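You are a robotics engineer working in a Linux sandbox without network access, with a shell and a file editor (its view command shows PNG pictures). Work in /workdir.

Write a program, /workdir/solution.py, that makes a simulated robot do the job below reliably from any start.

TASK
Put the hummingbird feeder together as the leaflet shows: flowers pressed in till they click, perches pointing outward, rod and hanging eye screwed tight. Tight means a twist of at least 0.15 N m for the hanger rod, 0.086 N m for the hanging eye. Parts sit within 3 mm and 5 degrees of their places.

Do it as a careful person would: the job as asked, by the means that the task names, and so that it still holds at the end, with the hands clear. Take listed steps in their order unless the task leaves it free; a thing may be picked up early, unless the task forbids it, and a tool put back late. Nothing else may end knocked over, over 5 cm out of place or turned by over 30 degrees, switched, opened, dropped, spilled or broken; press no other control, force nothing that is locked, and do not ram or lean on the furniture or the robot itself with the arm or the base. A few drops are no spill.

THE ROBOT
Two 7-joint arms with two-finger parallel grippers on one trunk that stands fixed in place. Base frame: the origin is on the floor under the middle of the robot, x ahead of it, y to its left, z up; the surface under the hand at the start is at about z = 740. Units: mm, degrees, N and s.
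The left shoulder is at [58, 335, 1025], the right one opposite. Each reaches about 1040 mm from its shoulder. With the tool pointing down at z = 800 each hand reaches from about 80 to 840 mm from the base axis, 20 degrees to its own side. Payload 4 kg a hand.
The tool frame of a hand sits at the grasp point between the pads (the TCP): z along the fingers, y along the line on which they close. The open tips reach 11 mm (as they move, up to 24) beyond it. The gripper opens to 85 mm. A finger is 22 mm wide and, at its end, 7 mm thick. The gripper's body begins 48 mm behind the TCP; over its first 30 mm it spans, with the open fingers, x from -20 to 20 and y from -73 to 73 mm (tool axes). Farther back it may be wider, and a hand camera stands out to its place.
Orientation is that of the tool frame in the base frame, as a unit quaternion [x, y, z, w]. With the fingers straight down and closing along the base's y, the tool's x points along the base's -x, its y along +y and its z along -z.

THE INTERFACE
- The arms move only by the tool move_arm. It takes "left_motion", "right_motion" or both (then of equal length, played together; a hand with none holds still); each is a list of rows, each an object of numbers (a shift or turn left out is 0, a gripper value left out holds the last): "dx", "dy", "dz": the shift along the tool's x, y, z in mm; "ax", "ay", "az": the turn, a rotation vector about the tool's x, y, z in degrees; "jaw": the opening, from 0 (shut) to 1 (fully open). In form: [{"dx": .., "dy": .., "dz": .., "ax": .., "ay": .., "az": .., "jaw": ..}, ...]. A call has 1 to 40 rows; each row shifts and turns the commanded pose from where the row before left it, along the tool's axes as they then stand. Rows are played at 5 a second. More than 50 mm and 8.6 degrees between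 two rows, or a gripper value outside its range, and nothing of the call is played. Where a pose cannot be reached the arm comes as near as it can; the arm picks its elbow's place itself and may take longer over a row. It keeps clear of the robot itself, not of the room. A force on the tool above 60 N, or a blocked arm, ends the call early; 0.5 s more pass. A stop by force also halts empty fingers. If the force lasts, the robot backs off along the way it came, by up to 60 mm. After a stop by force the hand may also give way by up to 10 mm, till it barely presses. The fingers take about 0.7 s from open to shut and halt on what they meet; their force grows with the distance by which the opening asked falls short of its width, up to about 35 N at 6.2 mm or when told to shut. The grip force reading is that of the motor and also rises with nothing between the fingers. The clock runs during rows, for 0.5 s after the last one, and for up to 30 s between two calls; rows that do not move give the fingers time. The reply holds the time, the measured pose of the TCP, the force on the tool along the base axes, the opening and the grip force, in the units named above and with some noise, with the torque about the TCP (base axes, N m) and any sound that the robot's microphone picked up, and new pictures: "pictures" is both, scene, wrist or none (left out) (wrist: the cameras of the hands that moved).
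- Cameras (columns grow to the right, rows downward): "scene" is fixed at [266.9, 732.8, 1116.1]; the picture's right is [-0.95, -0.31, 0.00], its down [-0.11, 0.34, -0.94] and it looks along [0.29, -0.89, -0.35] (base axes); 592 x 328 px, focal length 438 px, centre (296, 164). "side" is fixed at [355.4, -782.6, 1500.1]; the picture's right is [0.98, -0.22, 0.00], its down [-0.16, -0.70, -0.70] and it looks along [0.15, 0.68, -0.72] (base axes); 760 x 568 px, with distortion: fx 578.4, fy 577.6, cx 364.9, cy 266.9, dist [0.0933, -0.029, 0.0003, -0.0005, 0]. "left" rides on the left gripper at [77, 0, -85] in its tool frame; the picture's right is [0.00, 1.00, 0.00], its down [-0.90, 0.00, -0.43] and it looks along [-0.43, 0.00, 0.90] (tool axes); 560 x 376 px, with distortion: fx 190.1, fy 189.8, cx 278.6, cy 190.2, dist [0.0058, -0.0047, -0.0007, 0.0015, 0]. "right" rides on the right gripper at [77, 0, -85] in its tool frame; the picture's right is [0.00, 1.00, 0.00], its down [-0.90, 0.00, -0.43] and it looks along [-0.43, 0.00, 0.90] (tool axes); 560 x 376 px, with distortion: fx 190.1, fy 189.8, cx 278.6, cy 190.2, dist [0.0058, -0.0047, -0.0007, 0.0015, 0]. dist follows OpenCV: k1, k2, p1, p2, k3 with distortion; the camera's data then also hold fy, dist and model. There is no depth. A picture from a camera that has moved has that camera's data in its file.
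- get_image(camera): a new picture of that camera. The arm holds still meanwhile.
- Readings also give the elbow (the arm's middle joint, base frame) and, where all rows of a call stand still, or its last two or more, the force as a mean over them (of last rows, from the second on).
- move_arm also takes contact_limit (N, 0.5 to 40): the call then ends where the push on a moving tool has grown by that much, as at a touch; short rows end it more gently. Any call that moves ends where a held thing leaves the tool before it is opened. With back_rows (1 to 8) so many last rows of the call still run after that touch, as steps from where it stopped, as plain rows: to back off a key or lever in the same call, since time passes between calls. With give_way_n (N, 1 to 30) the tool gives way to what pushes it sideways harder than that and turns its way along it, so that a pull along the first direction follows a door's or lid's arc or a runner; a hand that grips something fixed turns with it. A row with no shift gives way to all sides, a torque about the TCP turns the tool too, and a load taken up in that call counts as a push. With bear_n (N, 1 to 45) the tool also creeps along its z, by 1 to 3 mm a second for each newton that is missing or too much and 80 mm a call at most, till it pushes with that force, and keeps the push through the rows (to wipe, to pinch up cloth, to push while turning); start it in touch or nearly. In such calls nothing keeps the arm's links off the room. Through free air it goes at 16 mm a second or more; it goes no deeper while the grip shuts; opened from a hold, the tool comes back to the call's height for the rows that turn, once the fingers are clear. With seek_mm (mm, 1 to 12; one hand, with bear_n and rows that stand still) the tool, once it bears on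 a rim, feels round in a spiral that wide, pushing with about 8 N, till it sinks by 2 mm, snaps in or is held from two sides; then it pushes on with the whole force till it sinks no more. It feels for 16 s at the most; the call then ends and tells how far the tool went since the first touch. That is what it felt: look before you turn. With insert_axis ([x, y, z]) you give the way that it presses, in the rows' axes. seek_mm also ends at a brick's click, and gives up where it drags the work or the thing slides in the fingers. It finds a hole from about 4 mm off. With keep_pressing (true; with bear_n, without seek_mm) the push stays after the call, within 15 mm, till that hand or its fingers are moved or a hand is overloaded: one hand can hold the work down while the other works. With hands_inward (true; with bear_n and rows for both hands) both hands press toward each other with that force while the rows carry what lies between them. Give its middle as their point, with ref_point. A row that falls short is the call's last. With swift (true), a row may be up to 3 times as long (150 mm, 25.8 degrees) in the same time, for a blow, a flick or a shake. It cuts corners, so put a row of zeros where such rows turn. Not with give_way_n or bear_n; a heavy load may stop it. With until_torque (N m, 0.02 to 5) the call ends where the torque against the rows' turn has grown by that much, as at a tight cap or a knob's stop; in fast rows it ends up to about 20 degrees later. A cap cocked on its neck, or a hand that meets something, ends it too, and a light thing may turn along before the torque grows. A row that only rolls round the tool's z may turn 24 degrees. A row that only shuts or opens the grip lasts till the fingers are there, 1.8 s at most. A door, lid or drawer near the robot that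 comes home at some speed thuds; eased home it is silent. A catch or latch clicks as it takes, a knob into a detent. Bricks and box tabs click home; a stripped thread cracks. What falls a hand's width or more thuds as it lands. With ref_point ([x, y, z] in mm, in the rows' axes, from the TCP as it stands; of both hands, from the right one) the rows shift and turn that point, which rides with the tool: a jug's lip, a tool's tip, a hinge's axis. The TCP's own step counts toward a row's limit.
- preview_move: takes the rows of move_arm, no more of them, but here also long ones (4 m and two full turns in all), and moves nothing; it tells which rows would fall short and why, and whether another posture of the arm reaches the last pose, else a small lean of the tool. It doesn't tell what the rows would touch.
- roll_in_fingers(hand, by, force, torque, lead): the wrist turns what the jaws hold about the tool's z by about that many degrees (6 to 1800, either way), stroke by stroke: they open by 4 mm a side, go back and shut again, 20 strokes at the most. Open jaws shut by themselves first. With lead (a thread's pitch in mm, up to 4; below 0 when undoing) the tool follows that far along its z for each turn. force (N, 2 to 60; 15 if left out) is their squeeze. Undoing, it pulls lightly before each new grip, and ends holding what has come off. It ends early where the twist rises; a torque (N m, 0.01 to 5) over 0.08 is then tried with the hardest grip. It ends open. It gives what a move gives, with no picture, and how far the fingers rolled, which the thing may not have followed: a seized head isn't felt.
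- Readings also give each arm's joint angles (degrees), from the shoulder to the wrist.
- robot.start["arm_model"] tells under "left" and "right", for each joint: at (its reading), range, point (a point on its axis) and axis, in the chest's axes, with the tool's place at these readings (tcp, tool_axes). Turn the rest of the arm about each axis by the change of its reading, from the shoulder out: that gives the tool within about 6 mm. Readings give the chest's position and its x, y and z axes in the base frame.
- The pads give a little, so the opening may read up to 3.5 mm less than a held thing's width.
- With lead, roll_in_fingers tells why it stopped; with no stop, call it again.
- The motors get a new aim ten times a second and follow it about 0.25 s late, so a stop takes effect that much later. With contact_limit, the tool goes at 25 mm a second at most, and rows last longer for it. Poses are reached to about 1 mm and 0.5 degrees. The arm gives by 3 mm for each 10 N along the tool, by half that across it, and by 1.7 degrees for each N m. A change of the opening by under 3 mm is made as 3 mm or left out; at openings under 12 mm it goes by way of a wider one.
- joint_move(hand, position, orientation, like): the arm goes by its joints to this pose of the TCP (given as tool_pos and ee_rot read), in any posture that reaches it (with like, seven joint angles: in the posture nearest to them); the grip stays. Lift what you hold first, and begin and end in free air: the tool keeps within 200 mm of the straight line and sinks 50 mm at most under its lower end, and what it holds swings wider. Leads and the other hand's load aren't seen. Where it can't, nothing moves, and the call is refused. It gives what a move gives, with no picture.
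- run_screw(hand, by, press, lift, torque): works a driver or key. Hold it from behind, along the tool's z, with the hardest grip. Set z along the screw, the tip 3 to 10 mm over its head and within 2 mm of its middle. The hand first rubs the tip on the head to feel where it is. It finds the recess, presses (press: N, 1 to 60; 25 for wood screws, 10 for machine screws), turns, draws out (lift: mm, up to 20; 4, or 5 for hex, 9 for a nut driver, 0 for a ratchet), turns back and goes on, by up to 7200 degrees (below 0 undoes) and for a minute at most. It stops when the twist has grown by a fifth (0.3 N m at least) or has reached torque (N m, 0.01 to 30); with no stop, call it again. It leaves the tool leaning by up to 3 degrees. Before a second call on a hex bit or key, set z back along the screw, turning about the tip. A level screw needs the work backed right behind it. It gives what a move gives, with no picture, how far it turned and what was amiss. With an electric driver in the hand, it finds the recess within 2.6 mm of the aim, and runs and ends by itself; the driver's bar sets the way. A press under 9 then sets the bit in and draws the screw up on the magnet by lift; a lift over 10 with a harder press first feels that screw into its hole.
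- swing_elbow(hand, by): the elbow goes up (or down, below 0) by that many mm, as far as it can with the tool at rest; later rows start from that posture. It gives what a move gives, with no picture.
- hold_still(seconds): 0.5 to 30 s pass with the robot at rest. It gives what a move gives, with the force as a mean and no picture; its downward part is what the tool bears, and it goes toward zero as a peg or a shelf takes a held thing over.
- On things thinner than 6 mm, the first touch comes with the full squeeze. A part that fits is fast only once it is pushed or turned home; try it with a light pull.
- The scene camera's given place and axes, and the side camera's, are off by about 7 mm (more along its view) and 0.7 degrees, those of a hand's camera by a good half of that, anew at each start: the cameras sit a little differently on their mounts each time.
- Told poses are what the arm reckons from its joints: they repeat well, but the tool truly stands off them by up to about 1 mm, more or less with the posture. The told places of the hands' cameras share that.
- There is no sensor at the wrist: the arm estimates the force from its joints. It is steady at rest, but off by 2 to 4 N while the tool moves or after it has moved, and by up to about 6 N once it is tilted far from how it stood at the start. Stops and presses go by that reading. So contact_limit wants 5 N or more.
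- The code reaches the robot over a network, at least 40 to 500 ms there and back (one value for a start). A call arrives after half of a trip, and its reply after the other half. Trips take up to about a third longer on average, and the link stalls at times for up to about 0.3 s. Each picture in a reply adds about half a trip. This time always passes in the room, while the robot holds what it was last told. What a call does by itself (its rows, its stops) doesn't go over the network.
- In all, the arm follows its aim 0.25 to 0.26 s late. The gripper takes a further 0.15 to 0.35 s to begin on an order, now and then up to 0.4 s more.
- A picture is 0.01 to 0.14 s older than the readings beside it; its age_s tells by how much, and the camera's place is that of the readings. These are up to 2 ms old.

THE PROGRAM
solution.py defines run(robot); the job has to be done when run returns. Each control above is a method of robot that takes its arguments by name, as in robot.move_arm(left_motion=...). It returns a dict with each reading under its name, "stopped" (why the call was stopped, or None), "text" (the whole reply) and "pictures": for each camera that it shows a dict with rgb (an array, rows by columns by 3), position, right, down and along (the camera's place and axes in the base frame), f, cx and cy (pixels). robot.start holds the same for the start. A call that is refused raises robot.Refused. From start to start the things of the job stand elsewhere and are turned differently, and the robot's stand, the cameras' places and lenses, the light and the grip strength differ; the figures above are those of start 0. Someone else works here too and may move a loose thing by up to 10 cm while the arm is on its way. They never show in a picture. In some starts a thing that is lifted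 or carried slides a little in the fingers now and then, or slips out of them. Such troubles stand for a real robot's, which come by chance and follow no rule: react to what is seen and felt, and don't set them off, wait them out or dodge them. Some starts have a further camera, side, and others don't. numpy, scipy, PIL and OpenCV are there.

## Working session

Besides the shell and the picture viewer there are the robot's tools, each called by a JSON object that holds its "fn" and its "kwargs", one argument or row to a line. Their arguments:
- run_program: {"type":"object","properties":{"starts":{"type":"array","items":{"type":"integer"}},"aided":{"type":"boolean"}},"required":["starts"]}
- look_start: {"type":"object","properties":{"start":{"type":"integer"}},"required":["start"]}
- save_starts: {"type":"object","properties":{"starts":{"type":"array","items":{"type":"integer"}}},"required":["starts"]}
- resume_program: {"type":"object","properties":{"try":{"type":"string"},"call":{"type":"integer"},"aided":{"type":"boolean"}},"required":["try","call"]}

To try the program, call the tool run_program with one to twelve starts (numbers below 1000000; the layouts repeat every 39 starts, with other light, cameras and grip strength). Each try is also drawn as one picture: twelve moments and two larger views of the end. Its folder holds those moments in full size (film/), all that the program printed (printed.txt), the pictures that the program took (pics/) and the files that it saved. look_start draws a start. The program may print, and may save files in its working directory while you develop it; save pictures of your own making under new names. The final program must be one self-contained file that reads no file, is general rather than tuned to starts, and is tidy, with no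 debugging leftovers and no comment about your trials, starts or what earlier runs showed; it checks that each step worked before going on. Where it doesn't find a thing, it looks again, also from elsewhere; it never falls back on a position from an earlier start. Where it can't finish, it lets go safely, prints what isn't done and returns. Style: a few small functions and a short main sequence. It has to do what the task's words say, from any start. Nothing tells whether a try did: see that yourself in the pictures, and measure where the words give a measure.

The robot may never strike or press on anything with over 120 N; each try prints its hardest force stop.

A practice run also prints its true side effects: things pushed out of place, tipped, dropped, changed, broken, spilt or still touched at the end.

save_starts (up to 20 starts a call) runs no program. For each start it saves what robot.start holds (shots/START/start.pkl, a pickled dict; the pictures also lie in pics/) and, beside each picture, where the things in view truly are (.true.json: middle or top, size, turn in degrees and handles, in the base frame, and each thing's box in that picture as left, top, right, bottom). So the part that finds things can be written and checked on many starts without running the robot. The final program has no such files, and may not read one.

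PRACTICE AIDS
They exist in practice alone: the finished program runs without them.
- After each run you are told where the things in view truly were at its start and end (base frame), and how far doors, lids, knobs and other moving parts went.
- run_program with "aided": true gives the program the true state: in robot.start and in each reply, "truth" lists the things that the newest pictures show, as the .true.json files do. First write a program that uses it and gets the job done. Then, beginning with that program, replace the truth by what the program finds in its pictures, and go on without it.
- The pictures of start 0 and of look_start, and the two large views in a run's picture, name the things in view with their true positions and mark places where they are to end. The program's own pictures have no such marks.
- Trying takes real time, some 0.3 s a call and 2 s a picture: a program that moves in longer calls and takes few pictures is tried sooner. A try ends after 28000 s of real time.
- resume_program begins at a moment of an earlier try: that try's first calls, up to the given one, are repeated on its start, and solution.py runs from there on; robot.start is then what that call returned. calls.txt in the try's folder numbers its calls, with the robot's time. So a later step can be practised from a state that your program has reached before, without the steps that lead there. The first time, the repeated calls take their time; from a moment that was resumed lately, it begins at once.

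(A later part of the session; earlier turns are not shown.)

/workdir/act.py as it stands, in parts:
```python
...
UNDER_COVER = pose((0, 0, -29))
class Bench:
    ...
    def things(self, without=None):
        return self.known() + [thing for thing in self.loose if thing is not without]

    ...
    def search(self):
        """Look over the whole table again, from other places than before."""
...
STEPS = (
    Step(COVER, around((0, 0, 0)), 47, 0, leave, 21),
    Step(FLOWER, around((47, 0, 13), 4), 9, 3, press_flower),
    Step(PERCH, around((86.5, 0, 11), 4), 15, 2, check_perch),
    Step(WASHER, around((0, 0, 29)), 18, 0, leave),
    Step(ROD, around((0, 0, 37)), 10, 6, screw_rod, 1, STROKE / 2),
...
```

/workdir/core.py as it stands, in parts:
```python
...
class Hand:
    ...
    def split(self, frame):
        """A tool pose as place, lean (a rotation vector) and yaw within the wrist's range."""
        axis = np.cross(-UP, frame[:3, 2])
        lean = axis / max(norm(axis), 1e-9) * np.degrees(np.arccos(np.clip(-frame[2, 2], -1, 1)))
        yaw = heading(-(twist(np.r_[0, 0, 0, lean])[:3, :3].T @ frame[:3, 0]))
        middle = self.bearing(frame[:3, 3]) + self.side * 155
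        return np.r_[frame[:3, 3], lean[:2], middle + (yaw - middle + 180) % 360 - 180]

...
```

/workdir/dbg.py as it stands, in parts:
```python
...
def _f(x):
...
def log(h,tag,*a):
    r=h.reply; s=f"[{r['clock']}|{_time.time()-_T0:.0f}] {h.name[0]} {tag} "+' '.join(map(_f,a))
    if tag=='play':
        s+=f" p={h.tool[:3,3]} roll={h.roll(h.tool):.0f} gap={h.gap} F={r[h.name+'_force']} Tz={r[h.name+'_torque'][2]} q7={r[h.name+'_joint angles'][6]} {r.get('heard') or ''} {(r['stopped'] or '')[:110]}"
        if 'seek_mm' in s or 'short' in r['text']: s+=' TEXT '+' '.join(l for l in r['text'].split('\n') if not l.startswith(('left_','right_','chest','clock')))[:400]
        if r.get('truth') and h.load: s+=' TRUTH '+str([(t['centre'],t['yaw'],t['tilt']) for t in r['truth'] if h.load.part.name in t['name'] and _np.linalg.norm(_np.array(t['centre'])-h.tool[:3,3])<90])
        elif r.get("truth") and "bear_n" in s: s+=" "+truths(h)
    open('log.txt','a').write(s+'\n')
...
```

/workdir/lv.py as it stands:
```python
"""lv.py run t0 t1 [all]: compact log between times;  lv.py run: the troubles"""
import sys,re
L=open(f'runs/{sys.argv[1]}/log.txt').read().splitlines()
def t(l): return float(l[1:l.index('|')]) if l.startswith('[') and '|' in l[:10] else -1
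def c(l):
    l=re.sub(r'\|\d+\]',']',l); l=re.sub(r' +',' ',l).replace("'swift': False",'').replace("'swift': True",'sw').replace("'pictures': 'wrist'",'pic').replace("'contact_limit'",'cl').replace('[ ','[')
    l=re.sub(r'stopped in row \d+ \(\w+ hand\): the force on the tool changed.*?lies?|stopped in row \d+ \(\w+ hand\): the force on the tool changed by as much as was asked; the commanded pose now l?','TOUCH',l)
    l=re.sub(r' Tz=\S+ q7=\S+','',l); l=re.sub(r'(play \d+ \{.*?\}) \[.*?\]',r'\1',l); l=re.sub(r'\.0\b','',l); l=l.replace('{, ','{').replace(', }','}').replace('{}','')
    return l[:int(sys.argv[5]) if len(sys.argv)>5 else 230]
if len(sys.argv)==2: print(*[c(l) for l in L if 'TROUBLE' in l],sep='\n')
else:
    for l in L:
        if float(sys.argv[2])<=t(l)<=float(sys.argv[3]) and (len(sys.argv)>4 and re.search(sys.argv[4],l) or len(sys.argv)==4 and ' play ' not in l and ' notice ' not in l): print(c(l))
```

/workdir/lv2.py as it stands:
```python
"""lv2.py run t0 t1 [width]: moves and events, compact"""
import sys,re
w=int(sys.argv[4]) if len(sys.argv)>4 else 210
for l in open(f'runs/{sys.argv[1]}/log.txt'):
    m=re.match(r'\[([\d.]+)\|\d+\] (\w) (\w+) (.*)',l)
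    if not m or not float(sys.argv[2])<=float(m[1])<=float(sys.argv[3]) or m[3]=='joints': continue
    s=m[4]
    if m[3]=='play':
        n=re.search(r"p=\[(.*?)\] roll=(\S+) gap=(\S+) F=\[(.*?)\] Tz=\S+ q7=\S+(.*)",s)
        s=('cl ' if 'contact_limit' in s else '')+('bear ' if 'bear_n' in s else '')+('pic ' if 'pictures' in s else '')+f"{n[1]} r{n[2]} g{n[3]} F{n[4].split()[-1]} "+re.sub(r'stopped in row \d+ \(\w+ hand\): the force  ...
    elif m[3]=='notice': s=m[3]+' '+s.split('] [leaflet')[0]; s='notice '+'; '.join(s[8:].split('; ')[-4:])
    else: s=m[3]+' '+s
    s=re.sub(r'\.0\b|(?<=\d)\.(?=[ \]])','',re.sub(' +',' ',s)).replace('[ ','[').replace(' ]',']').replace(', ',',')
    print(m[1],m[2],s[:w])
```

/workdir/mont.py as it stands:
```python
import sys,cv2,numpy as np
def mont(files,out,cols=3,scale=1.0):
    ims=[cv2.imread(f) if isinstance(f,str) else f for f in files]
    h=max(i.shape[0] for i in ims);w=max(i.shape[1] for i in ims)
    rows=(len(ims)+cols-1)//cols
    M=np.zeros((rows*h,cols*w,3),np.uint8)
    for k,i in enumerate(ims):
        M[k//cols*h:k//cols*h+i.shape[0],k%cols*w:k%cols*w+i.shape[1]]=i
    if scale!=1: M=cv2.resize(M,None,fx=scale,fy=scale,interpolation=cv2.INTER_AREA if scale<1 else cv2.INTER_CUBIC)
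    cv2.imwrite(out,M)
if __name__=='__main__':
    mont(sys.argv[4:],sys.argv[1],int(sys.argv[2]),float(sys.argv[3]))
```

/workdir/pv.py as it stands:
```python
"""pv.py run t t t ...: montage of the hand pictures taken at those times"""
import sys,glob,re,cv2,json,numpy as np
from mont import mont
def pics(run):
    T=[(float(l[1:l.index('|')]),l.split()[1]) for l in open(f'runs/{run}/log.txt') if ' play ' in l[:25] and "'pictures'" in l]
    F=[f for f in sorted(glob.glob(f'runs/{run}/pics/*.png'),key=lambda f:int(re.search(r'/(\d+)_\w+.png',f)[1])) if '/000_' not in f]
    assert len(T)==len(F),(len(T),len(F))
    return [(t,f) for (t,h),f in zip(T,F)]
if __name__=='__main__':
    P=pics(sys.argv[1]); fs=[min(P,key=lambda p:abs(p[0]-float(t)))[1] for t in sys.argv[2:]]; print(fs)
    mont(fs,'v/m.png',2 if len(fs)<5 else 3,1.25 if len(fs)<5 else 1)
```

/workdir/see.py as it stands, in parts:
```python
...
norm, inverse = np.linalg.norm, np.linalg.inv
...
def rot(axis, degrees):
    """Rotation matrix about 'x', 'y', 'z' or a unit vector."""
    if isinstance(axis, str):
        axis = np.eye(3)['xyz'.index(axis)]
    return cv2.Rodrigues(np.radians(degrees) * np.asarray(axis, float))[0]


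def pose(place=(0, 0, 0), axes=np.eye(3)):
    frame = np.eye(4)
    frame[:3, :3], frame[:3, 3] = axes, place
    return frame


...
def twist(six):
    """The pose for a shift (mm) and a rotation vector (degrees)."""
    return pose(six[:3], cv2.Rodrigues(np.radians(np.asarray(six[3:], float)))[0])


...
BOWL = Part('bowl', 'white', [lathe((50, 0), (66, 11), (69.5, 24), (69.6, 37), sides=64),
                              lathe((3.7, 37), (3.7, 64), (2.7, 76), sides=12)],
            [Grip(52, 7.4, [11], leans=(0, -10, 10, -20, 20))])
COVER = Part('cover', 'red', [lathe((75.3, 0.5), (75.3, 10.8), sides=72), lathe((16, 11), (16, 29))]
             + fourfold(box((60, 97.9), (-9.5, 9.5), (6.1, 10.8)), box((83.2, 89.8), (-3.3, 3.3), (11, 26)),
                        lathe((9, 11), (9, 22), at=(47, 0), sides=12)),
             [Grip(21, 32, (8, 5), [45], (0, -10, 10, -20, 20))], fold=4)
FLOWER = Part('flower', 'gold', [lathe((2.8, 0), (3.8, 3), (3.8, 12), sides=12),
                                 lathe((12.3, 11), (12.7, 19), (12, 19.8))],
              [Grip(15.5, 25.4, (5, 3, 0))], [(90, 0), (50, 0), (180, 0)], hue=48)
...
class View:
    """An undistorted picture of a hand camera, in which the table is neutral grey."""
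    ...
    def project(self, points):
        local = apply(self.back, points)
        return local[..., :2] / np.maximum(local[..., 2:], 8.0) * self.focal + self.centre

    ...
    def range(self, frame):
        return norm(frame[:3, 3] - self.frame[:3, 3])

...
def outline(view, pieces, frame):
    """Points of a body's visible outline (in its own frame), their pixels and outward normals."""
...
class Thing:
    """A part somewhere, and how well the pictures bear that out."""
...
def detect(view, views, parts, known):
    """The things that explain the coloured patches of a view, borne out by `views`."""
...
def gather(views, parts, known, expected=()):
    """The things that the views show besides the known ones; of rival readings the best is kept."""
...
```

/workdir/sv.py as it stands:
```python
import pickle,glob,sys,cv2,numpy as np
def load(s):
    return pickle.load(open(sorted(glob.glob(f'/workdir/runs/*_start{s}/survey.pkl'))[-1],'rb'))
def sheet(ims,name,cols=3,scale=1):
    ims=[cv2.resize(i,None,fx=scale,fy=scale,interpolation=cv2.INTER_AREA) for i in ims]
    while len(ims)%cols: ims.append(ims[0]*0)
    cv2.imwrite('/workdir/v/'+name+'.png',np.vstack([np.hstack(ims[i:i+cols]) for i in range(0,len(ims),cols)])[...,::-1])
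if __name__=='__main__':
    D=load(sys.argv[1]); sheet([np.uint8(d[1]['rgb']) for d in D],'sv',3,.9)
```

```bash
cd /workdir; python lv2.py 023_start21 135 224 200 | grep -v "inserted"
```

```text
136.3 r  743.5 -328.6 789.8 r145 g38 F-0.5 
137.9 r cl 743.9 -328.6 774.9 r145 g38 F1.4 
139.2 r  744 -328.6 775 r145 g26 F1.4 
143.2 r pic 496.1 -10 845.2 r147 g26 F-0.1 TRUTH [([495,-11,820],-163,1)]
143.2 r refit [-0.86 -0.06 0 0 0 0.19] 0.89 [462.21 -39.19] -139.74 TRUE cover [461,-41,783] y40 t0 perch [] 
144.6 r 497.1 -9.5 829.6 r146 g26 F0.4 TRUTH [([496,-11,805],-163,1)]
146.1 r cl 498.2 -8.8 818.2 r146 g26 F0.5 TOUCH TRUTH [([497,-10,793],-163,1)]
147.3 r 498.2 -8.8 818.2 r146 g38.5 F0 
148.9 r 497.9 -9.2 831.5 r146 g38.5 F0.7 
150.4 r 497.9 -9.2 831.5 r146 g0 F0.6 
152.4 r bear 499.9 -7.6 825.9 r146 g0 F24.6 snap TRUE cover [462,-39,785] y40 t2 perch [] 
153.6 r 496.7 -10.5 830.8 r146 g0 F0 
153.6 r pressed -0.28 snap
153.6 r plan cost 3.8 right flower[680 -521.2 740] y4 t0 s0.78 w25.4 hc0 lean 0 roll 149 -> [432 -3 782] t0 seat
157.4 r pic 623.5 -463.4 848.3 r153 g38 F0.6 
159.0 r pic 641.1 -531.2 823.7 r148 g38 F-0.7 
159.0 r notice flower[810.7 -318.7 740] y-1 t0 s0.86; eye[754.4 -230.7 753.3] y-154 t90 s0.88; perch[621.8 -329.5 740] y33 t0 s0.86; flower[679.2 -521.7 740] y1 t0 s0.75
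159.0 r plan cost 1.5 right flower[679.2 -521.7 740] y1 t0 s0.75 w25.4 hc0 lean 0 roll 152 -> [432 -3 782] t0 seat
161.9 r  678.4 -521.3 789.9 r152 g38 F-0.3 
163.6 r cl 679 -521.6 774.8 r152 g38 F0.3 
165.0 r  679 -521.6 774.8 r152 g0 F0.4 
165.0 r TROUBLE the fingers missed the flower
166.4 r  679 -521.6 774.8 r152 g12 F0.3 
168.8 r pic 654.8 -566.2 940.2 r97 g85.3 F1.5 
171.4 r pic 639.7 -490.4 940.4 r204 g85.3 F-0.6 
171.4 r find feeder cover[462.2 -39.2 769] y-140 t0 s0.00 cover[462.2 -39.2 769] y-140 t0 s1.00
171.4 r notice eye[754.4 -230.7 753.3] y-154 t90 s0.88; perch[621.8 -329.5 740] y33 t0 s0.86; perch[762.3 -487.3 740] y16 t0 s0.83; flower[712.8 -478.6 752.7] y142 t90 s0.82
171.4 r plan cost 5.9 right flower[810.7 -318.7 740] y-1 t0 s0.86 w25.4 hc1 lean 10 roll 182 -> [493 -75 782] t0 seat
174.8 r pic 754.7 -388.2 839.8 r176 g37.2 F-0.5 
176.4 r pic 760.5 -318.3 815.4 r182 g37.2 F-0.5 
176.4 r notice perch[763.1 -488.3 740] y16 t0 s0.59; flower[810.6 -318.4 740] y-3 t0 s0.70; eye[754 -229.4 751.7] y-153 t90 s0.80; flower[712.2 -480.4 752.7] y139 t90 s0.73
176.4 r plan cost 4.8 right flower[810.6 -318.4 740] y-3 t0 s0.70 w25.4 hc1 lean 10 roll 184 -> [493 -75 782] t0 seat
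182.2 r  806.6 -318.1 790.8 r185 g37.2 F0.6 
183.8 r cl 806.8 -318 776.9 r185 g37.2 F0.5 
185.2 r  806.8 -318.1 776.9 r185 g26 F0.6 
189.4 r pic 488.6 -74.6 846.9 r246 g26 F0.3 TRUTH [([497,-10,792],-163,0),([425,-71,792],-53,0),([490,-76,820],126,1)]
189.4 r refit [-0.21 0.56 0 0 0 0.12] 0.98 [462.73 -39.48] -139.62 TRUE cover [461,-41,783] y40 t0 perch [] 
190.8 r 489.7 -74.3 831.2 r246 g26 F-0.3 TRUTH [([497,-10,792],-163,0),([425,-71,792],-53,0),([491,-76,805],126,1)]
192.3 r cl 490 -73.8 819.8 r246 g26 F0 TOUCH TRUTH [([496,-10,792],-162,0),([425,-71,792],-52,0),([491,-76,793],126,1)]
193.5 r 490 -73.8 819.8 r246 g38.5 F-0.6 
195.5 r 492.9 -75.9 831.9 r246 g38.5 F1.4 
197.0 r 492.9 -75.9 831.9 r246 g0 F1.5 
199.0 r bear 494 -75.6 826 r246 g0 F25.3 snap TRUE cover [461,-41,784] y41 t0 perch [] 
200.2 r 492.1 -75 833.4 r247 g0 F0.1 
200.2 r pressed -0.18 snap
200.2 r plan cost 28.1 right flower[712.2 -480.4 752.7] y139 t90 s0.73 w25.4 hc3.8 lean 36 roll 141 -> [520 160 740] t0 ground
203.9 r pic 651.1 -396.2 825.2 r146 g38 F2.3 
205.5 r pic 698.6 -453.4 828.8 r141 g38 F1.1 
205.5 r notice eye[754 -229.4 751.7] y-153 t90 s0.80; perch[621.5 -330 740] y33 t0 s0.69; perch[762.5 -487.7 740] y16 t0 s0.77; flower[712.3 -479.7 752.7] y140 t90 s0.71
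205.5 r plan cost 26.9 right flower[712.3 -479.7 752.7] y140 t90 s0.71 w25.4 hc3.8 lean 36 roll 140 -> [520 160 740] t0 ground
209.5 r  720.9 -457 801.5 r140 g38 F1 
211.7 r cl 721.8 -456.4 773.5 r140 g38 F0.6 
213.1 r  721.8 -456.5 773.5 r140 g25.5 F0.7 
218.4 r 500.2 148.1 773.7 r208 g25.5 F0.2 TRUTH [([518,158,759],66,2)]
219.9 r cl 500.8 149 764.7 r208 g25.5 F5.4 TRUTH [([519,159,750],66,2)]
221.6 r 500.7 148.9 764.5 r208 g37.2 F1.5 TRUTH [([519,159,750],66,0)]
221.6 r plan cost 1.3 right flower[520 160 740] y120 t0 s1.00 w25.4 hc0 lean 0 roll 207 -> [432 -4 782] t0 seat
223.9 r  501.7 149 1067.3 r208 g37.7 F0.1 
223.9 r TROUBLE it found no way there; nothing moved
```

```bash
cd /workdir; for s in 21 16 22 1 24 19 12 3 20 10 18; do echo "== $s"; grep -n "joints\|unflipped" runs/023_start$s/log.txt | python -c "
import sys,re
prev=''
for l in sys.stdin:
    m=re.search(r'(joints|unflipped) \[(.*?)\]',l); q=[float(x) for x in m[2].split(';')]
    if q[5]<15 or m[1]=='unflipped' or abs(q[4])>80 or abs(q[2])>105: print(l.strip()[:150])
" | head -14; done
```

```text
== 21
175:[221.6|520] r joints [67.40; 61.10; 12.30; 113.20; -27.40; -49.50; -7.70] [206.80; 9.20; 1226.90]
179:[225.2|527] r joints [94.40; 27.40; 51.10; 107.60; -54.10; -3.30; 27.60] [51.80; -131.90; 1395.90]
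183:[227.9|532] r joints [95.10; 27.50; 52.10; 107.50; -54.30; -2.70; 27.70] [50.00; -132.10; 1396.10]
187:[230.1|537] r joints [95.10; 27.50; 52.10; 107.50; -54.30; -2.70; 27.70] [50.00; -132.00; 1396.00]
191:[232.4|540] r joints [95.10; 27.50; 52.10; 107.50; -54.30; -2.70; 27.70] [50.00; -132.00; 1396.00]
195:[234.2|543] r joints [95.10; 27.50; 52.10; 107.50; -54.30; -2.70; 27.70] [50.00; -132.00; 1396.00]
199:[236.0|546] r joints [95.10; 27.50; 52.10; 107.50; -54.30; -2.70; 27.70] [50.00; -132.00; 1396.00]
203:[237.8|549] r joints [95.10; 27.50; 52.10; 107.50; -54.30; -2.70; 27.70] [50.00; -130.90; 1396.00]
== 16
445:[605.2|1636] r joints [-44.40; 83.20; -66.40; 121.60; -26.10; -25.00; 109.90] [352.00; -627.80; 1080.00]
447:[613.0|1651] r unflipped [14.00; 33.90; -11.30; 55.80; 6.20; 90.70; -3.00] clock: 613.0
460:[616.4|1660] r joints [-40.00; 74.10; -55.10; 108.50; 6.00; -8.10; 71.80] [363.10; -595.00; 1145.00]
462:[624.0|1672] r unflipped [15.50; 44.30; 2.50; 36.00; -2.00; 100.00; 1.60] clock: 624.0
475:[630.7|1684] r joints [-30.90; 78.40; -55.70; 96.80; -9.10; -4.50; 87.00] [408.90; -548.00; 1115.10]
482:[638.6|1699] r joints [-30.40; 77.80; -54.90; 96.50; -7.60; -3.90; 84.40] [410.00; -544.00; 1119.00]
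495:[653.1|1730] r joints [5.30; 61.60; 20.90; 119.80; -115.30; 79.20; 170.80] [430.00; -302.00; 1222.90]
499:[655.0|1737] r joints [3.50; 63.50; 21.50; 105.60; -111.40; 75.40; 159.30] [437.10; -312.90; 1210.00]
503:[662.1|1747] r joints [9.10; 66.30; 18.50; 98.00; -116.80; 68.90; 154.70] [442.00; -273.90; 1192.00]
== 22
458:[601.5|1550] r joints [2.40; 74.80; -52.80; 102.20; -7.60; -21.10; 72.10] [465.00; -321.10; 1140.00]
== 1
151:[194.8|434] r joints [-44.20; 58.80; -1.00; 110.40; -113.70; 54.30; 169.10] [313.90; -584.80; 1243.00]
155:[196.4|442] r joints [-45.20; 61.60; 0.30; 95.90; -103.60; 52.00; 154.50] [317.00; -595.90; 1224.90]
159:[206.2|458] r joints [-39.90; 66.10; -0.60; 86.10; -103.30; 48.50; 148.70] [352.00; -581.00; 1195.00]
164:[218.7|490] r joints [99.30; 106.90; 122.60; 80.90; -81.60; 113.40; 104.90] [10.00; 67.90; 897.00]
166:[222.0|497] r joints [39.70; 76.50; 53.30; 87.20; -92.60; 111.60; 159.90] [381.00; -74.10; 1117.80]
174:[230.9|515] r joints [40.70; 67.00; 34.80; 106.70; -88.60; 92.00; 170.30] [358.90; -81.00; 1186.00]
213:[271.3|616] r joints [71.10; 65.50; 106.30; 117.10; -61.00; 92.20; -22.70] [197.10; 29.90; 1194.00]
== 24
537:[721.7|1721] l joints [-15.40; 55.80; 22.80; 121.20; -98.50; 72.50; 170.90] [395.10; 429.00; 1259.10]
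== 19
== 12
== 3
== 20
626:[824.0|1959] r joints [-6.40; 55.90; -16.60; 124.40; 17.00; -49.30; 16.30] [404.10; -375.00; 1262.00]
628:[831.9|1969] r unflipped [13.70; 41.30; -6.40; 42.10; 4.50; 96.70; -1.30] clock: 831.9
== 10
== 18
204:[253.3|606] r joints [7.10; 42.50; 24.10; 119.20; -89.40; 40.20; -42.80] [344.90; -301.10; 1333.00]
398:[492.6|1072] r joints [81.30; 63.50; 105.60; 108.20; -60.00; 94.90; -90.50] [130.10; 43.10; 1206.90]Traceback (most recent call last):
  File "<string>", line 5, in <module>
    m=re.search(r'(joints|unflipped) \[(.*?)\]',l); q=[float(x) for x in m[2].split(';')]
                                                                         ~^^^
TypeError: 'NoneType' object is not subscriptable
```

```bash
cd /workdir; python - <<'E'
import pickle,numpy as np
s=pickle.load(open('shots/0/start.pkl','rb'))
print(s.keys())
for k,v in s['arm_model']['left'].items(): print(k,v)
for k,v in s['arm_model']['right'].items(): print(k,v)
for i in range(39):
    s=pickle.load(open(f'shots/{i}/start.pkl','rb')); print(i,s['left_joint angles'],s['right_joint angles'])
E
ls runs/023_start18/pics | head -8
```

```text
dict_keys(['stopped', 'text', 'clock', 'left_tool_pos', 'left_ee_rot', 'left_force', 'left_torque', 'left_finger_gap', 'left_grip_force', 'left_joint angles', 'left_elbow', 'right_tool_pos', 'right_ee_rot', 'right_force', 'right_torque', 'right_finger_gap', 'right_grip_force', 'right_joint angles', 'right_elbow', 'chest position', 'chest axes', 'pictures', 'arm_model'])
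at [-16.83, 30.64, -51.38, 84.91, 24.15, 76.09, 143.49]
range [[-175.0, 175.0], [-126.0, 126.0], [-175.0, 175.0], [2.0, 145.0], [-175.0, 175.0], [-117.0, 117.0], [-175.0, 175.0]]
point [[60.0, 330.0, -128.4], [58.4, 335.1, 0.0], [159.2, 372.3, 181.0], [258.9, 398.3, 364.6], [418.6, 273.0, 317.0], [501.2, 211.7, 291.5], [501.0, 211.5, 124.0]]
axis [[0.0, 0.0, -1.0], [-0.2895, 0.9572, 0.0], [0.4878, 0.1475, 0.8604], [0.4627, 0.7921, -0.3981], [0.7806, -0.5769, -0.2405], [0.5941, 0.8044, -0.0011], [-0.0007, -0.0008, -1.0]]
slides [False, False, False, False, False, False, False]
tcp [500.9, 211.3, -18.0]
tool_axes [[-1.0, -0.001, 0.0007], [-0.001, 1.0, -0.0008], [-0.0007, -0.0008, -1.0]]
at [-29.25, 17.88, -64.77, 90.0, 16.35, 82.29, 143.46]
range [[-175.0, 175.0], [-126.0, 126.0], [-175.0, 175.0], [2.0, 145.0], [-175.0, 175.0], [-117.0, 117.0], [-175.0, 175.0]]
point [[60.0, -330.0, -128.4], [57.4, -334.7, 0.0], [110.6, -371.8, 200.2], [163.5, -398.3, 402.2], [326.0, -270.1, 376.7], [410.2, -207.3, 362.9], [410.7, -207.0, 195.4]]
axis [[0.0, 0.0, 1.0], [0.4887, 0.8725, 0.0], [-0.2679, 0.1501, -0.9517], [-0.5429, 0.7925, 0.2778], [-0.796, -0.5911, 0.1308], [-0.5963, 0.8027, -0.0013], [-0.0035, -0.0009, 1.0]]
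slides [False, False, False, False, False, False, False]
tcp [411.2, -206.9, 53.4]
tool_axes [[-1.0, -0.0011, -0.0035], [-0.0011, 1.0, 0.0009], [0.0035, 0.0009, -1.0]]
0 [-16.8, 30.6, -51.4, 84.9, 24.2, 76.1, 143.5] [-29.3, 17.9, -64.8, 90.0, 16.3, 82.3, 143.5]
1 [17.6, 23.4, -21.9, 80.2, 8.7, 78.0, 140.3] [-44.5, 31.9, -82.7, 85.4, 31.7, 90.1, 143.1]
2 [-30.7, 32.4, -58.4, 84.6, 27.8, 78.4, 150.6] [-18.6, 32.7, -56.2, 84.7, 27.3, 77.2, 140.5]
3 [-15.2, 31.3, -52.2, 82.0, 24.7, 78.7, 142.3] [-23.2, 28.8, -57.0, 84.3, 24.3, 79.9, 145.3]
4 [0.0, 33.0, -37.1, 78.4, 19.9, 75.0, 142.4] [-35.8, 33.9, -77.3, 84.6, 33.1, 87.4, 139.2]
5 [8.3, 33.1, -29.4, 70.9, 15.7, 79.9, 143.6] [-36.9, 29.8, -74.8, 81.0, 28.6, 90.4, 144.6]
6 [-38.8, 41.3, -71.5, 82.5, 39.0, 83.9, 147.8] [3.3, 34.0, -36.0, 74.2, 19.6, 77.9, 141.3]
7 [-9.2, 20.9, -27.5, 90.3, 10.0, 71.3, 159.9] [-9.8, 32.3, -47.5, 80.7, 23.9, 77.2, 141.5]
8 [-21.1, 29.4, -54.6, 85.7, 24.2, 77.3, 144.7] [-18.6, 31.9, -55.8, 84.0, 26.5, 78.1, 141.4]
9 [-4.9, 19.3, -22.1, 86.4, 7.3, 75.7, 162.2] [-8.0, 18.1, -44.9, 83.2, 12.7, 84.0, 143.2]
10 [-8.9, 30.8, -43.1, 83.2, 21.3, 74.3, 144.1] [-24.7, 33.4, -64.1, 85.2, 30.2, 80.2, 139.3]
11 [-16.0, 25.6, -47.3, 78.3, 18.6, 84.0, 149.7] [-19.9, 32.7, -56.3, 87.1, 27.7, 75.1, 140.7]
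12 [-6.8, 18.7, -25.5, 80.5, 8.0, 82.6, 161.5] [4.5, 18.2, -31.8, 78.9, 9.5, 85.6, 144.3]
13 [4.8, 18.6, -30.4, 85.2, 9.5, 78.7, 144.3] [-27.9, 34.9, -57.3, 86.6, 29.9, 74.9, 147.4]
14 [4.0, 18.3, -30.9, 85.1, 9.4, 79.2, 144.6] [-37.7, 39.3, -81.3, 91.2, 39.0, 83.6, 133.7]
15 [11.1, 20.1, -26.3, 79.0, 8.8, 83.0, 142.9] [-43.6, 35.9, -84.8, 89.1, 35.9, 87.7, 138.4]
16 [-6.2, 31.8, -42.6, 80.3, 21.6, 76.1, 142.8] [-3.1, 19.3, -39.9, 86.9, 12.5, 78.3, 142.3]
17 [-8.4, 24.8, -34.5, 84.3, 14.2, 75.3, 152.7] [-23.5, 31.4, -63.9, 79.0, 28.0, 86.3, 141.4]
18 [8.2, 16.5, -23.4, 85.6, 6.6, 79.3, 148.0] [-4.3, 18.6, -42.2, 81.3, 12.5, 84.6, 142.5]
19 [-20.2, 18.6, -58.5, 84.4, 15.8, 85.8, 141.9] [-27.4, 24.9, -57.7, 81.1, 20.9, 85.4, 150.5]
20 [-21.2, 13.8, -33.2, 84.1, 7.6, 84.3, 168.0] [-3.3, 32.7, -41.1, 78.4, 21.3, 76.6, 142.0]
21 [-0.8, 17.7, -36.1, 84.2, 10.3, 81.4, 144.6] [-38.3, 37.2, -81.1, 88.8, 36.8, 85.4, 135.9]
22 [9.0, 17.6, -25.2, 80.4, 7.5, 83.6, 145.9] [-32.4, 33.1, -69.9, 88.5, 31.4, 80.3, 140.2]
23 [26.9, 24.6, 51.4, 92.8, -19.9, 72.4, -151.9] [19.9, 25.6, -21.0, 81.0, 9.2, 75.1, 138.6]
24 [21.2, 23.8, -19.8, 71.2, 7.9, 86.2, 140.0] [-42.5, 32.9, -81.9, 85.7, 32.5, 89.2, 141.6]
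25 [-7.2, 28.9, -41.6, 77.7, 19.0, 80.4, 146.1] [-11.0, 16.6, -45.8, 84.2, 11.8, 84.3, 145.2]
26 [3.4, 9.6, -19.3, 89.3, 3.2, 81.7, 157.0] [-2.8, 30.8, -38.6, 77.1, 19.0, 78.4, 144.4]
27 [-8.8, 26.8, -38.5, 82.4, 16.8, 76.6, 149.4] [-34.0, 35.0, -71.7, 91.6, 33.8, 78.3, 138.2]
28 [8.8, 33.3, -30.0, 69.1, 16.1, 81.5, 143.1] [-45.2, 33.0, -75.8, 86.7, 32.0, 85.0, 148.7]
29 [-12.2, 33.0, -49.2, 83.8, 25.2, 74.8, 140.9] [-38.2, 33.8, -79.1, 85.2, 33.0, 87.9, 139.8]
30 [-9.1, 27.5, -39.7, 82.6, 17.7, 76.3, 148.4] [-26.7, 32.1, -67.5, 80.5, 29.4, 86.5, 140.8]
31 [8.6, 16.3, -23.9, 81.0, 6.5, 84.1, 147.8] [-13.7, 28.8, -48.8, 78.8, 21.4, 81.9, 145.4]
32 [7.8, 19.9, -30.6, 77.0, 10.0, 85.9, 142.3] [-44.9, 37.1, -86.4, 90.7, 37.0, 87.3, 137.4]
33 [-6.8, 27.0, -37.2, 80.5, 16.3, 77.9, 149.3] [-13.9, 15.7, -47.3, 85.5, 11.5, 83.5, 146.3]
34 [-29.3, 25.3, -58.6, 84.9, 21.9, 81.8, 149.8] [0.2, 21.0, -40.4, 80.2, 13.4, 83.7, 139.8]
35 [-56.4, 35.1, -96.0, 88.4, 35.0, 94.7, 142.4] [26.3, 26.4, -13.7, 79.2, 6.3, 75.2, 139.8]
36 [-1.4, 21.7, -43.2, 80.7, 14.8, 83.3, 138.5] [-39.5, 39.0, -70.3, 81.5, 36.5, 84.4, 150.3]
37 [12.8, 18.6, -22.4, 77.4, 7.0, 85.4, 145.2] [-37.8, 38.8, -81.3, 90.6, 38.6, 84.0, 134.2]
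38 [-2.7, 12.5, -29.8, 89.3, 6.3, 79.9, 152.3] [-16.0, 30.4, -48.8, 87.2, 23.5, 73.0, 144.2]
000_left.json
000_left.png
000_right.json
000_right.png
000_scene.json
000_scene.png
000_side.json
000_side.png
```

```bash
cd /workdir; python lv.py 023_start1 255 320 "joints|play|TROUB" 330 | cut -c1-330
```

```text
[257.2] r play 6 {sw} p=[543.8 -73.8 785.2] roll=269 gap=27.9 F=[-0.7, 0, -2] 
[259] r play 3 {cl: 6} p=[544. -73.4 767.5] roll=269 gap=27.9 F=[-0.8, 1.2, 0.6] 
[260.4] r play 1  p=[543.9 -73.4 767.5] roll=269 gap=16 F=[0.2, 1.5, 1] 
[260.4] r joints [64.40; 80.30; 88.10; 85.70; -79.90; 88.80; -39.60] [250.10; 39.90; 1088.90]
[263.3] r play 11 {pic} p=[414.9 -253. 846.7] roll=265 gap=16 F=[-0.7, 0.5, 1.2] TRUTH [([420, -268, 827], -73, 1)]
[264.7] r play 3  p=[415.7 -254.2 825.5] roll=265 gap=16 F=[-1.1, 1.3, 1] TRUTH [([421, -269, 806], -73, 1)]
[266] r play 3 {cl: 6} p=[416. -253.9 817.4] roll=265 gap=16 F=[-0.3, 0.6, -1.1] TRUTH [([421, -269, 798], -73, 1)]
[266.9] r play 1 {pic} p=[416.1 -253.9 817.5] roll=265 gap=16 F=[-0.5, 0.7, -0.9] TRUTH [([421, -269, 798], -73, 1)]
[268.4] r play 3 {cl: 6} p=[416.3 -254.4 807.6] roll=265 gap=16 F=[-0.8, -0.1, -0.3] TRUTH [([421, -269, 788], -73, 0)]
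[269.6] r play 1  p=[416.3 -254.4 807.6] roll=265 gap=27.9 F=[-0.7, -0.5, -0.4] 
[269.6] r joints [61.60; 72.00; 96.00; 122.40; -71.70; 85.30; -11.80] [261.90; 18.00; 1148.90]
[271.3] r play 5 {sw, pic} p=[402.3 -208.3 890.9] roll=273 gap=27.9 F=[0.6, 0.8, 0] 
[271.3] r joints [71.10; 65.50; 106.30; 117.10; -61.00; 92.20; -22.70] [197.10; 29.90; 1194.00]
[273.8] r play 6 {sw, pic} p=[631.4 -270.4 874.3] roll=233 gap=27.9 F=[-2.1, -0.1, 0.3] 
[273.8] r joints [38.90; 69.10; 88.00; 74.20; -69.50; 94.00; -11.10] [374.90; -90.90; 1169.00]
[275.4] r play 4 {sw, pic} p=[682.6 -221.5 850. ] roll=237 gap=27.9 F=[-2.5, 1.4, 0.1] 
[275.4] r joints [36.30; 73.30; 85.40; 59.30; -73.10; 94.60; -23.60] [393.00; -100.00; 1140.00]
[278.9] r play 6 {sw} p=[716.3 -257.5 785.3] roll=233 gap=27.9 F=[-1.1, 1.2, 1] 
[280.7] r play 3 {cl: 6} p=[716.9 -257.2 767. ] roll=233 gap=27.9 F=[1.2, -0.1, 1.2] 
[282.1] r play 1  p=[716.9 -257.2 767.2] roll=233 gap=16 F=[1.2, -0.1, 1.4] 
[282.1] r joints [29.50; 80.40; 81.50; 53.50; -77.30; 89.00; -23.50] [427.00; -134.80; 1089.10]
[285.6] r play 14 {pic} p=[364.8 -87.9 847.1] roll=291 gap=16 F=[-1.6, 0.8, 1.4] TRUTH [([360, -72, 828], 108, 0)]
[287] r play 3  p=[364.8 -88.5 825. ] roll=291 gap=16 F=[0.5, 0.4, 2.9] TRUTH [([360, -73, 806], 108, 0)]
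[288.4] r play 3 {cl: 6} p=[365. -88.2 817.6] roll=291 gap=16 F=[-0.3, -0.5, 0.7] TRUTH [([360, -72, 798], 108, 0)]
[289.2] r play 1 {pic} p=[365. -88.1 817.7] roll=291 gap=16 F=[-0.1, -0.4, 0.6] TRUTH [([360, -72, 798], 108, 0)]
[290.8] r play 3 {cl: 6} p=[365. -88.1 807.5] roll=291 gap=16 F=[-3, -2.4, 0.9] TRUTH [([360, -72, 788], 108, 0)]
[292] r play 1  p=[365. -88.2 807.5] roll=291 gap=27.9 F=[-2.9, -2.6, 0.9] 
[292] r joints [86.40; 74.00; 96.20; 117.90; -73.30; 88.20; -40.60] [98.00; 75.00; 1135.00]
[293.6] r play 5 {sw, pic} p=[350.7 -42.3 890.3] roll=297 gap=27.9 F=[-1.2, 1.2, -0.7] 
[293.6] r joints [92.40; 68.40; 104.30; 108.60; -64.70; 96.00; -52.60] [57.00; 64.00; 1174.00]
[297.3] r play 9 {sw} p=[381. -479.5 990.2] roll=298 gap=27.9 F=[-0.3, 1.5, 1.5] 
[299.6] l play 8 {sw, pic} p=[535. 180.5 874.7] roll=188 gap=27.9 F=[0.2, 0.6, -0.1] 
[299.6] l joints [11.40; 35.90; -9.50; 90.20; 7.10; 54.50; -12.80] [301.90; 287.10; 1365.90]
[301.2] l play 4 {sw, pic} p=[522.4 112.1 849.3] roll=195 gap=27.9 F=[-0.2, -0.2, -0.7] 
[301.2] l joints [19.70; 39.40; -8.90; 88.90; 7.40; 52.30; -20.70] [311.70; 245.10; 1351.10]
[303.9] l play 6 {sw} p=[568.3 100.7 785. ] roll=194 gap=27.9 F=[-0.6, 0.3, 0.5] 
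[305.6] l play 3 {cl: 6} p=[568.2 101.8 767.2] roll=194 gap=27.9 F=[-0.4, -0.1, 0.7] 
[307] l play 1  p=[568.3 101.7 767.3] roll=193 gap=16 F=[-0.3, -0.2, 0.8] 
[307] l joints [19.80; 51.30; -7.80; 81.70; 8.50; 47.50; -18.90] [369.90; 224.00; 1287.90]
[310.5] l play 18 {pic} p=[317.2 -184.7 857.4] roll=260 gap=16 F=[0.6, 0.4, -0.5] TEXT left hand out of reach, approached as far as the arm can: row 14 (row 14: the arm would meet the other arm; short by 15 mm and 1 degrees) left joints allow a turn about the tool's z of: [50, -60] TRUTH [([303, -189, 838], -163, 0)]
[310.5] l TROUBLE a pose was out of reach
[310.5] l joints [62.50; 45.70; -1.70; 73.20; 1.70; 61.30; -80.60] [204.20; 65.00; 1318.90]
[314] l play 14  p=[567.2 100.5 775.8] roll=194 gap=16 F=[0.7, 0.5, -1.2] TRUTH [([552, 103, 756], 170, 0)]
[315.4] l play 3 {cl: 6} p=[568.3 101.3 767.4] roll=193 gap=16 F=[-0.6, 0, 2.9] TRUTH [([553, 104, 748], 169, 0)]
[316.7] l play 1  p=[567.4 100.8 765.2] roll=194 gap=27.9 F=[-0.2, -0.4, 0.5] TRUTH [([553, 104, 748], 169, 0)]
[316.7] l joints [19.80; 51.50; -7.90; 81.80; 8.30; 47.20; -19.10] [371.10; 223.90; 1286.90]
[319.1] l play 11 {sw, pic} p=[388.8 -74.8 915.5] roll=154 gap=85.2 F=[0.1, 0.1, 0.4] TEXT left hand out of reach, approached as far as the arm can: row 8 (row 8: the arm would meet the other arm; short by 32 mm and 8 degrees) left joints allow a turn about the tool's z of: [190, 0]
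[319.1] l TROUBLE a pose was out of reach
[320] l play 1  p=[389.1 -74.5 915.1] roll=154 gap=85.2 F=[-0.1, 0.1, 0.1] 
[320] l joints [35.10; 38.10; -26.70; 81.50; 17.50; 64.50; 12.70] [273.90; 186.90; 1357.90]
```

```bash
cd /workdir; python - <<'E'
import cv2,numpy as np
from pv import pics
def crop(run,t,cx,cy,r=45):
    P=pics(run); f=min(P,key=lambda p:abs(p[0]-t))[1]; im=cv2.imread(f); return cv2.resize(im[cy-r:cy+r,cx-r:cx+r],None,fx=4.4,fy=4.4,interpolation=cv2.INTER_CUBIC)
ims=[crop('023_start18',162.1,280,215),crop('023_start18',189.9,280,215),crop('023_start18',258.5,280,215),crop('023_start20',254.3,280,215),
crop('023_start1',236.4,280,215),crop('023_start21',189.4,280,215),crop('023_start18',189.9,205,95),crop('023_start18',302.9,283,152)]
cv2.imwrite('v/m.png',np.vstack([np.hstack(ims[:4]),np.hstack(ims[4:])]))
E
grep -h "inserted flower" runs/02[03]*/log.txt | awk '{print $5,$6,$7}' | sort -n | awk '{printf "%s%s%s ",$1,$2,$3}' | sed 's/\[0\.0\./ /g' | fold -w 200
```

```text
0.38  0.90  1.00  1.20  1.20  1.20  1.20  1.30  1.30  1.30  1.40  1.40  1.40  1.40  1.40  1.40  1.40  1.40  1.40  1.40  1.40  1.40  1.50  1.50  1.50  1.50  1.50  1.50  1.50  1.50  1.60  1.60  1.60  1.
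60  1.60  1.60  1.60  1.70  1.70  1.90  3.00  3.20  3.20  3.20  3.20  3.20  3.30  3.30  3.30  3.30  3.40  3.40  3.50  3.50  3.50  3.50  3.60  3.60  3.60  3.60  3.60  3.60  3.60  3.70  3.70  3.70  3.70
  3.80  3.80  3.80  3.90  3.97[-2.20. 4.91[-1.11.91 5.02  5.46[1.1 5.66[2.20. 5.96[-1.1-1.91 5.96[1.11.91 6.07[1.11.91 6.26[-1.11.91 6.26[-2.20. 6.27[-1.11.91 6.36  6.77  6.87[2.20. 7.60[1.1 7.60[3.64
 7.80[-1.1-1.91 7.80[-3.642.1 7.80  7.80[1.11.91 7.80[3.642.1 7.90[-1.11.91 7.90[-3.64-2.1 7.90[2.20. 8.00[-0.-4.2 8.10[-2.20. 8.10[0.4.2 9.90  10.41  10.71[1.11.91 10.91[2.20. 15.80[0.4.2 16.00[3.64 
16.00[-3.642.1 16.00[2.20. 16.00[3.642.1 16.10[-0.-4.2 16.10[-1.11.91 16.10[-2.20. 16.10[1.11.91 16.20[-1.1-1.91 16.20[-3.64-2.1 16.30[1.1 
```

View /workdir/v/m.png

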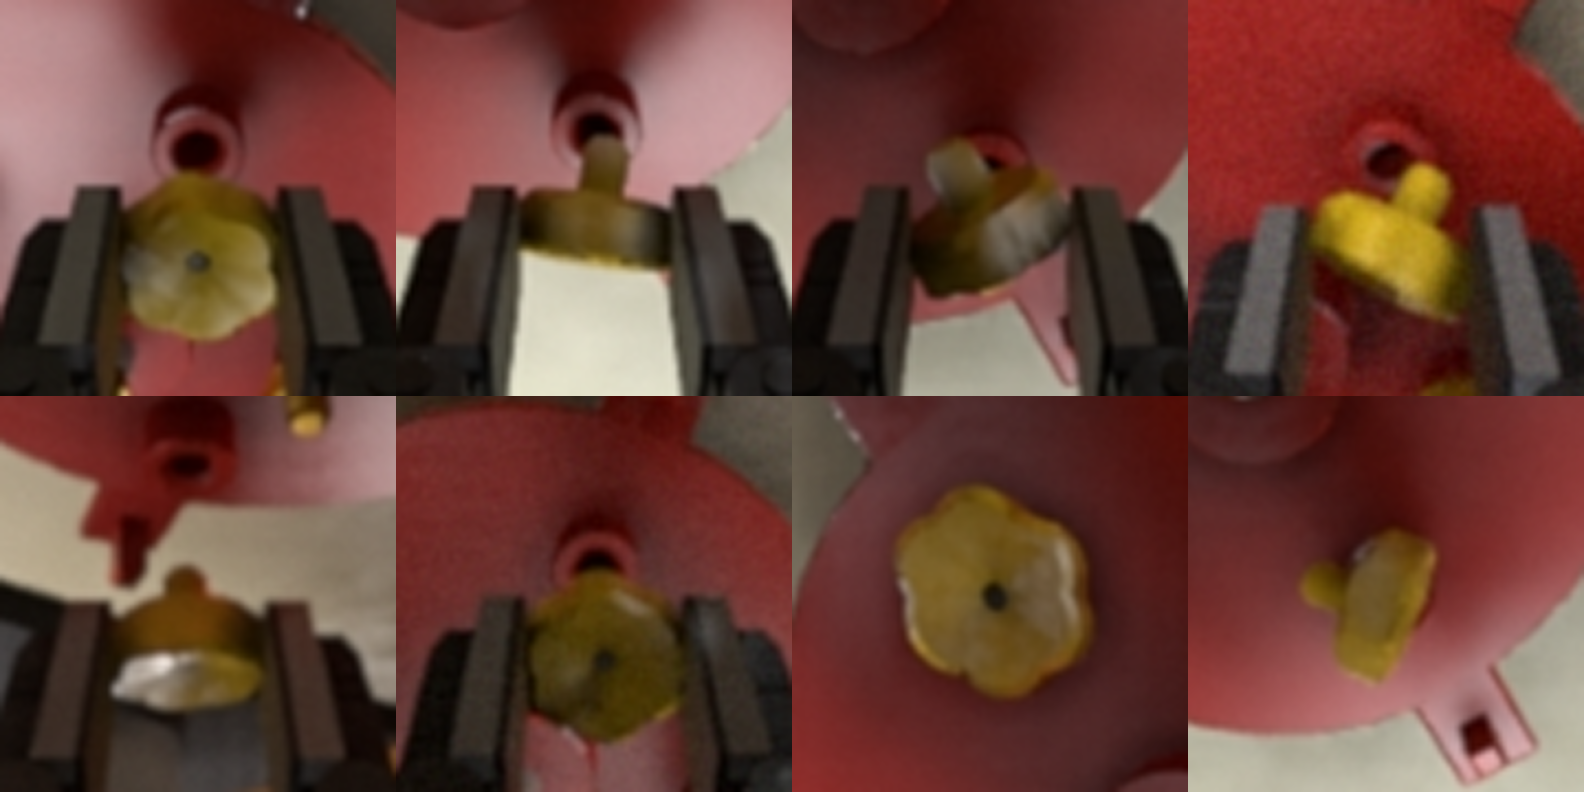

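```bash
cd /workdir; cat t8.py | head -60; cat runs/023_start18/pics/164_right.json; python lv.py 023_start10 330 390 | grep -v joints | cut -c1-250;  grep -h " mount " runs/023_start10/log.txt; python lv2.py 023_start10 340 362 260
```

```text
from see import *
from sv import *
import time,sys
np.set_printoptions(precision=2,suppress=True,linewidth=150)
NM={'nectar bowl':'bowl','feeder cover':'cover','feeder flower':'flower','green perch':'perch','sealing washer':'washer','hanger rod':'rod','ant moat':'moat','hanging eye':'eye'}
ims=[]
def mid(t): return apply(t.frame,(16,0,8)) if t.part is PERCH else t.middle
for s in map(int,sys.argv[1:]):
    D=load(s); t=time.time()
    V=[View(d[1],np.eye(4),d[2]) for d in D]
    K=[Thing(LEAFLET,find_leaflet(V),1)]
    for h in('left','right'): M=calibrate([v for v,d in zip(V,D) if d[0]==h],K)
    K=[Thing(LEAFLET,find_leaflet(V),1)]; t1=time.time()
    K+=[best(gather(V,(RACK,),K))]; T=gather(V,LOOSE,K)+K[1:]
    tr={(NM.get(t['name']),tuple(t['centre'])):t for d in D for t in d[3]}
    print(s,'time',round(t1-t,1),round(time.time()-t1,1),'leaf',apply(K[0].frame,(96,0,133)),[k[1] for k in tr if not k[0]])
    used=set()
    for th in T:
        c=[(norm(mid(th)-k[1]),k) for k in tr if k[0]==th.part.name]
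        d,k=min(c) if c else(99,None); used.add(k if d<15 else None)
        if d>3 or th.score<.7: print('   ',th.part.name,mid(th),round(th.score,2),'tilt',round(angle(th.frame[:3,2],UP)),round(heading(th.frame[:,0])),k and (mid(th)-k[1],tr[k]['tilt']))
    print('  missing',[(k,tr[k]['tilt']) for k in tr if k not in used and k[0]])
    for th in T:
      if th.part is RACK:
        v=min((v for v in V if v.shows(RACK,th.frame)>.9),key=lambda v:v.range(th.frame))
        im=np.uint8(np.clip(v.rgb*170,0,255)); im=cv2.resize(im,None,fx=3,fy=3,interpolation=cv2.INTER_CUBIC)
        for p in np.r_[outline(v,RACK.pieces,th.frame)[1],v.project(apply(th.frame,np.concatenate([p[12:] for p in RACK.pieces[1:]])))]: cv2.circle(im,(int(p[0]*3+1.5),int(p[1]*3+1.5)),1,(0,255,255),-1)
        im=np.pad(im,((300,300),(300,300),(0,0)));p=np.int32(v.project(th.frame[:3,3])*3); ims.append(im[p[1]:p[1]+600,p[0]:p[0]+600])
sheet(ims,'m',3,.8)
{"position": [443.0, -118.3, 951.5], "right": [-0.6273, -0.7789, 0.0003], "down": [-0.7032, 0.5664, 0.4296], "along": [-0.3348, 0.2693, -0.903], "f": 190.1, "cx": 278.6, "cy": 190.2, "fy": 189.8, "dist": [0.0058, -0.0047, -0.0007, 0.0015, 0], "model": "radial", "age_s": 0.025}[330.9] r inserted flower 3.97 [-2.2 0. 0. ]
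[339] r pressed -10.38 
[342.3] r pressed -10.38 
[342.3] r TROUBLE a flower did not click
[342.3] r TROUBLE a flower did not click
[348.2] r find feeder cover[435.1 -0.9 769. ] y31 t0 s0.85 cover[434. -1.9 769. ] y30 t0 s1.00
[348.2] r plan None
[385.3] r find feeder cover[435.1 0.1 769. ] y31 t0 s0.81 cover[435.1 -0.9 769. ] y31 t0 s1.00
[385.3] r plan None
[385.3] r TROUBLE found no way to take the flower
[17.3|101] l mount [-0.36  2.27 -5.79 -0.06 -0.   -0.23]
[32.1|134] r mount [ 0.06 -0.27  6.52  0.01 -0.2  -0.1 ]
341.0 r bear 457.8 -42 815.8 r273 g0 F38.9 TRUE cover [435,-1,783] y31 t0 perch [] 
342.3 r 456.5 -43.2 832.4 r272 g0 F-2.2 
342.3 r pressed -10.38 
342.3 r TROUBLE a flower did not click
342.3 r TROUBLE a flower did not click
343.5 r 456.7 -43.4 832.6 r272 g12.2 F-1.7 
345.6 r pic 406.3 -37.7 940.3 r227 g84.7 F-0.9 
348.2 r pic 470.6 5.3 940 r326 g84.7 F-0.9 
348.2 r find feeder cover[435.1 -0.9 769] y31 t0 s0.85 cover[434 -1.9 769] y30 t0 s1.00
348.2 r notice perch[451.2 -358.5 740] y90 t0 s0.85; rod[826 317.7 740] y6 t0 s0.85; eye[658.5 119.5 751.7] y63 t90 s0.76; washer[561.7 78.4 740] y3 t0 s0.89
348.2 r plan None
351.7 r  379 -480 989.8 r320 g85.1 F-0.9 
354.3 l pic 399.5 119.5 919.9 r50 g85.1 F0.1 
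356.7 l pic 399.8 119.6 920.2 r145 g85.1 F0.4 
359.1 l pic 399.5 119.5 920.2 r240 g85.1 F0 
361.7 l pic 399.7 119.9 920.3 r335 g85.1 F-0.6 
```

```bash
cd /workdir; cat > rv.py <<'E'
"""views of a run by time"""
from act import *
import json,re
from pv import pics
np.set_printoptions(precision=2,suppress=True,linewidth=170)
from dbg import _f
def mounts(run):
    return {l.split()[1]:twist(np.array(re.search(r'mount \[(.*)\]',l)[1].split(),float)) for l in open(f'runs/{run}/log.txt') if ' mount [' in l}
def views(run,*ts):
    P=pics(run); M=mounts(run); out=[]; L=[l for l in open(f'runs/{run}/log.txt') if ' play ' in l[:25] and "'pictures'" in l]
    for t in ts:
        k=min(range(len(P)),key=lambda k:abs(P[k][0]-t)); f=P[k][1]
        p=json.load(open(f[:-4]+'.json')); p['rgb']=cv2.imread(f)[...,::-1]
        out.append(View(p,M[f.split('_')[-1][0]],float(re.search(r'gap=(\S+)',L[k])[1])))
    return out
def overlay(V,things,at=None,r=60,k=3.5):
    ims=[]
    for v in V:
        im=np.uint8(np.clip(v.rgb[...,::-1]*150,0,255)); im=cv2.resize(im,None,fx=k,fy=k,interpolation=cv2.INTER_CUBIC)
        for th in things:
            for p in outline(v,th.part.pieces,th.frame)[1]: cv2.circle(im,(int((p[0]+.5)*k),int((p[1]+.5)*k)),1,(255,255,0),-1)
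        R=int(r*k); im=np.pad(im,((R,R),(R,R),(0,0))); p=np.int32(np.clip(v.project(at if at is not None else things[0].middle),0,(559,375))*k)
        ims.append(im[p[1]:p[1]+2*R,p[0]:p[0]+2*R])
    return np.hstack(ims)
def feeder(x,y,yaw,flowers):
    F=pose((x,y,769),rot('z',yaw))
    return F,[Thing(BOWL,F@UNDER_COVER),Thing(COVER,F)]+[Thing(FLOWER,F@s) for s in STEPS[1].seats if any(norm((F@s)[:2,3]-f)<10 for f in flowers)]
E
cat > t16.py <<'E'
from rv import *
from rv import _f
rows=[]
for run,ts,fd,at in (('023_start18',(301.2,302.9,295.1,298),(457.5,-103,-7,[(463,-56),(450,-149),(503,-109)]),(416,-94,802)),('023_start10',(345.6,348.2,359.1,356.7),(435,-1,31,[(475,23),(411,39),(395,-25)]),(429,-32,790))):
    V=views(run,*ts); F,K=feeder(*fd)
    print(len(K))
    for pair in (V[:2],V[2:]):
        T=gather(pair,[FLOWER],K); print(_f(T))
        for v in pair: print('  ',_f(detect(v,pair,[FLOWER],K)))
    rows.append(overlay(V,K[2:]+T,np.array(at,float)))
cv2.imwrite('v/m.png',np.vstack(rows))
E
python t16.py
```

```text
5
[flower[591.2 360.4 752.7] y-17 t90 s0.57]
   [flower[591.2 360.4 752.7] y-17 t90 s0.57; flower[201.9 -72.8 740. ] y-0 t0 s0.23]
   [flower[ 179.5 -295.4  752.7] y38 t90 s0.17; flower[ 202.7 -259.6  742.4] y-143 t50 s0.06; flower[ 242.6 -125.2  740. ] y2 t0 s0.16; flower[193.4  26.5 740. ] y0 t0 s0.21; flower[230.7  82.8 740. ] y0 t0 s0.12]
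[flower[655.9 -83.9 740. ] y1 t0 s0.49]
   []
   [flower[655.9 -83.9 740. ] y1 t0 s0.49]
5
[]
   []
   [flower[193. -78. 740.] y1 t0 s0.11]
[]
   [flower[ 318.9 -659.6  752.7] y178 t90 s0.16]
   [flower[661.8 114.8 740. ] y-2 t0 s0.41]
```

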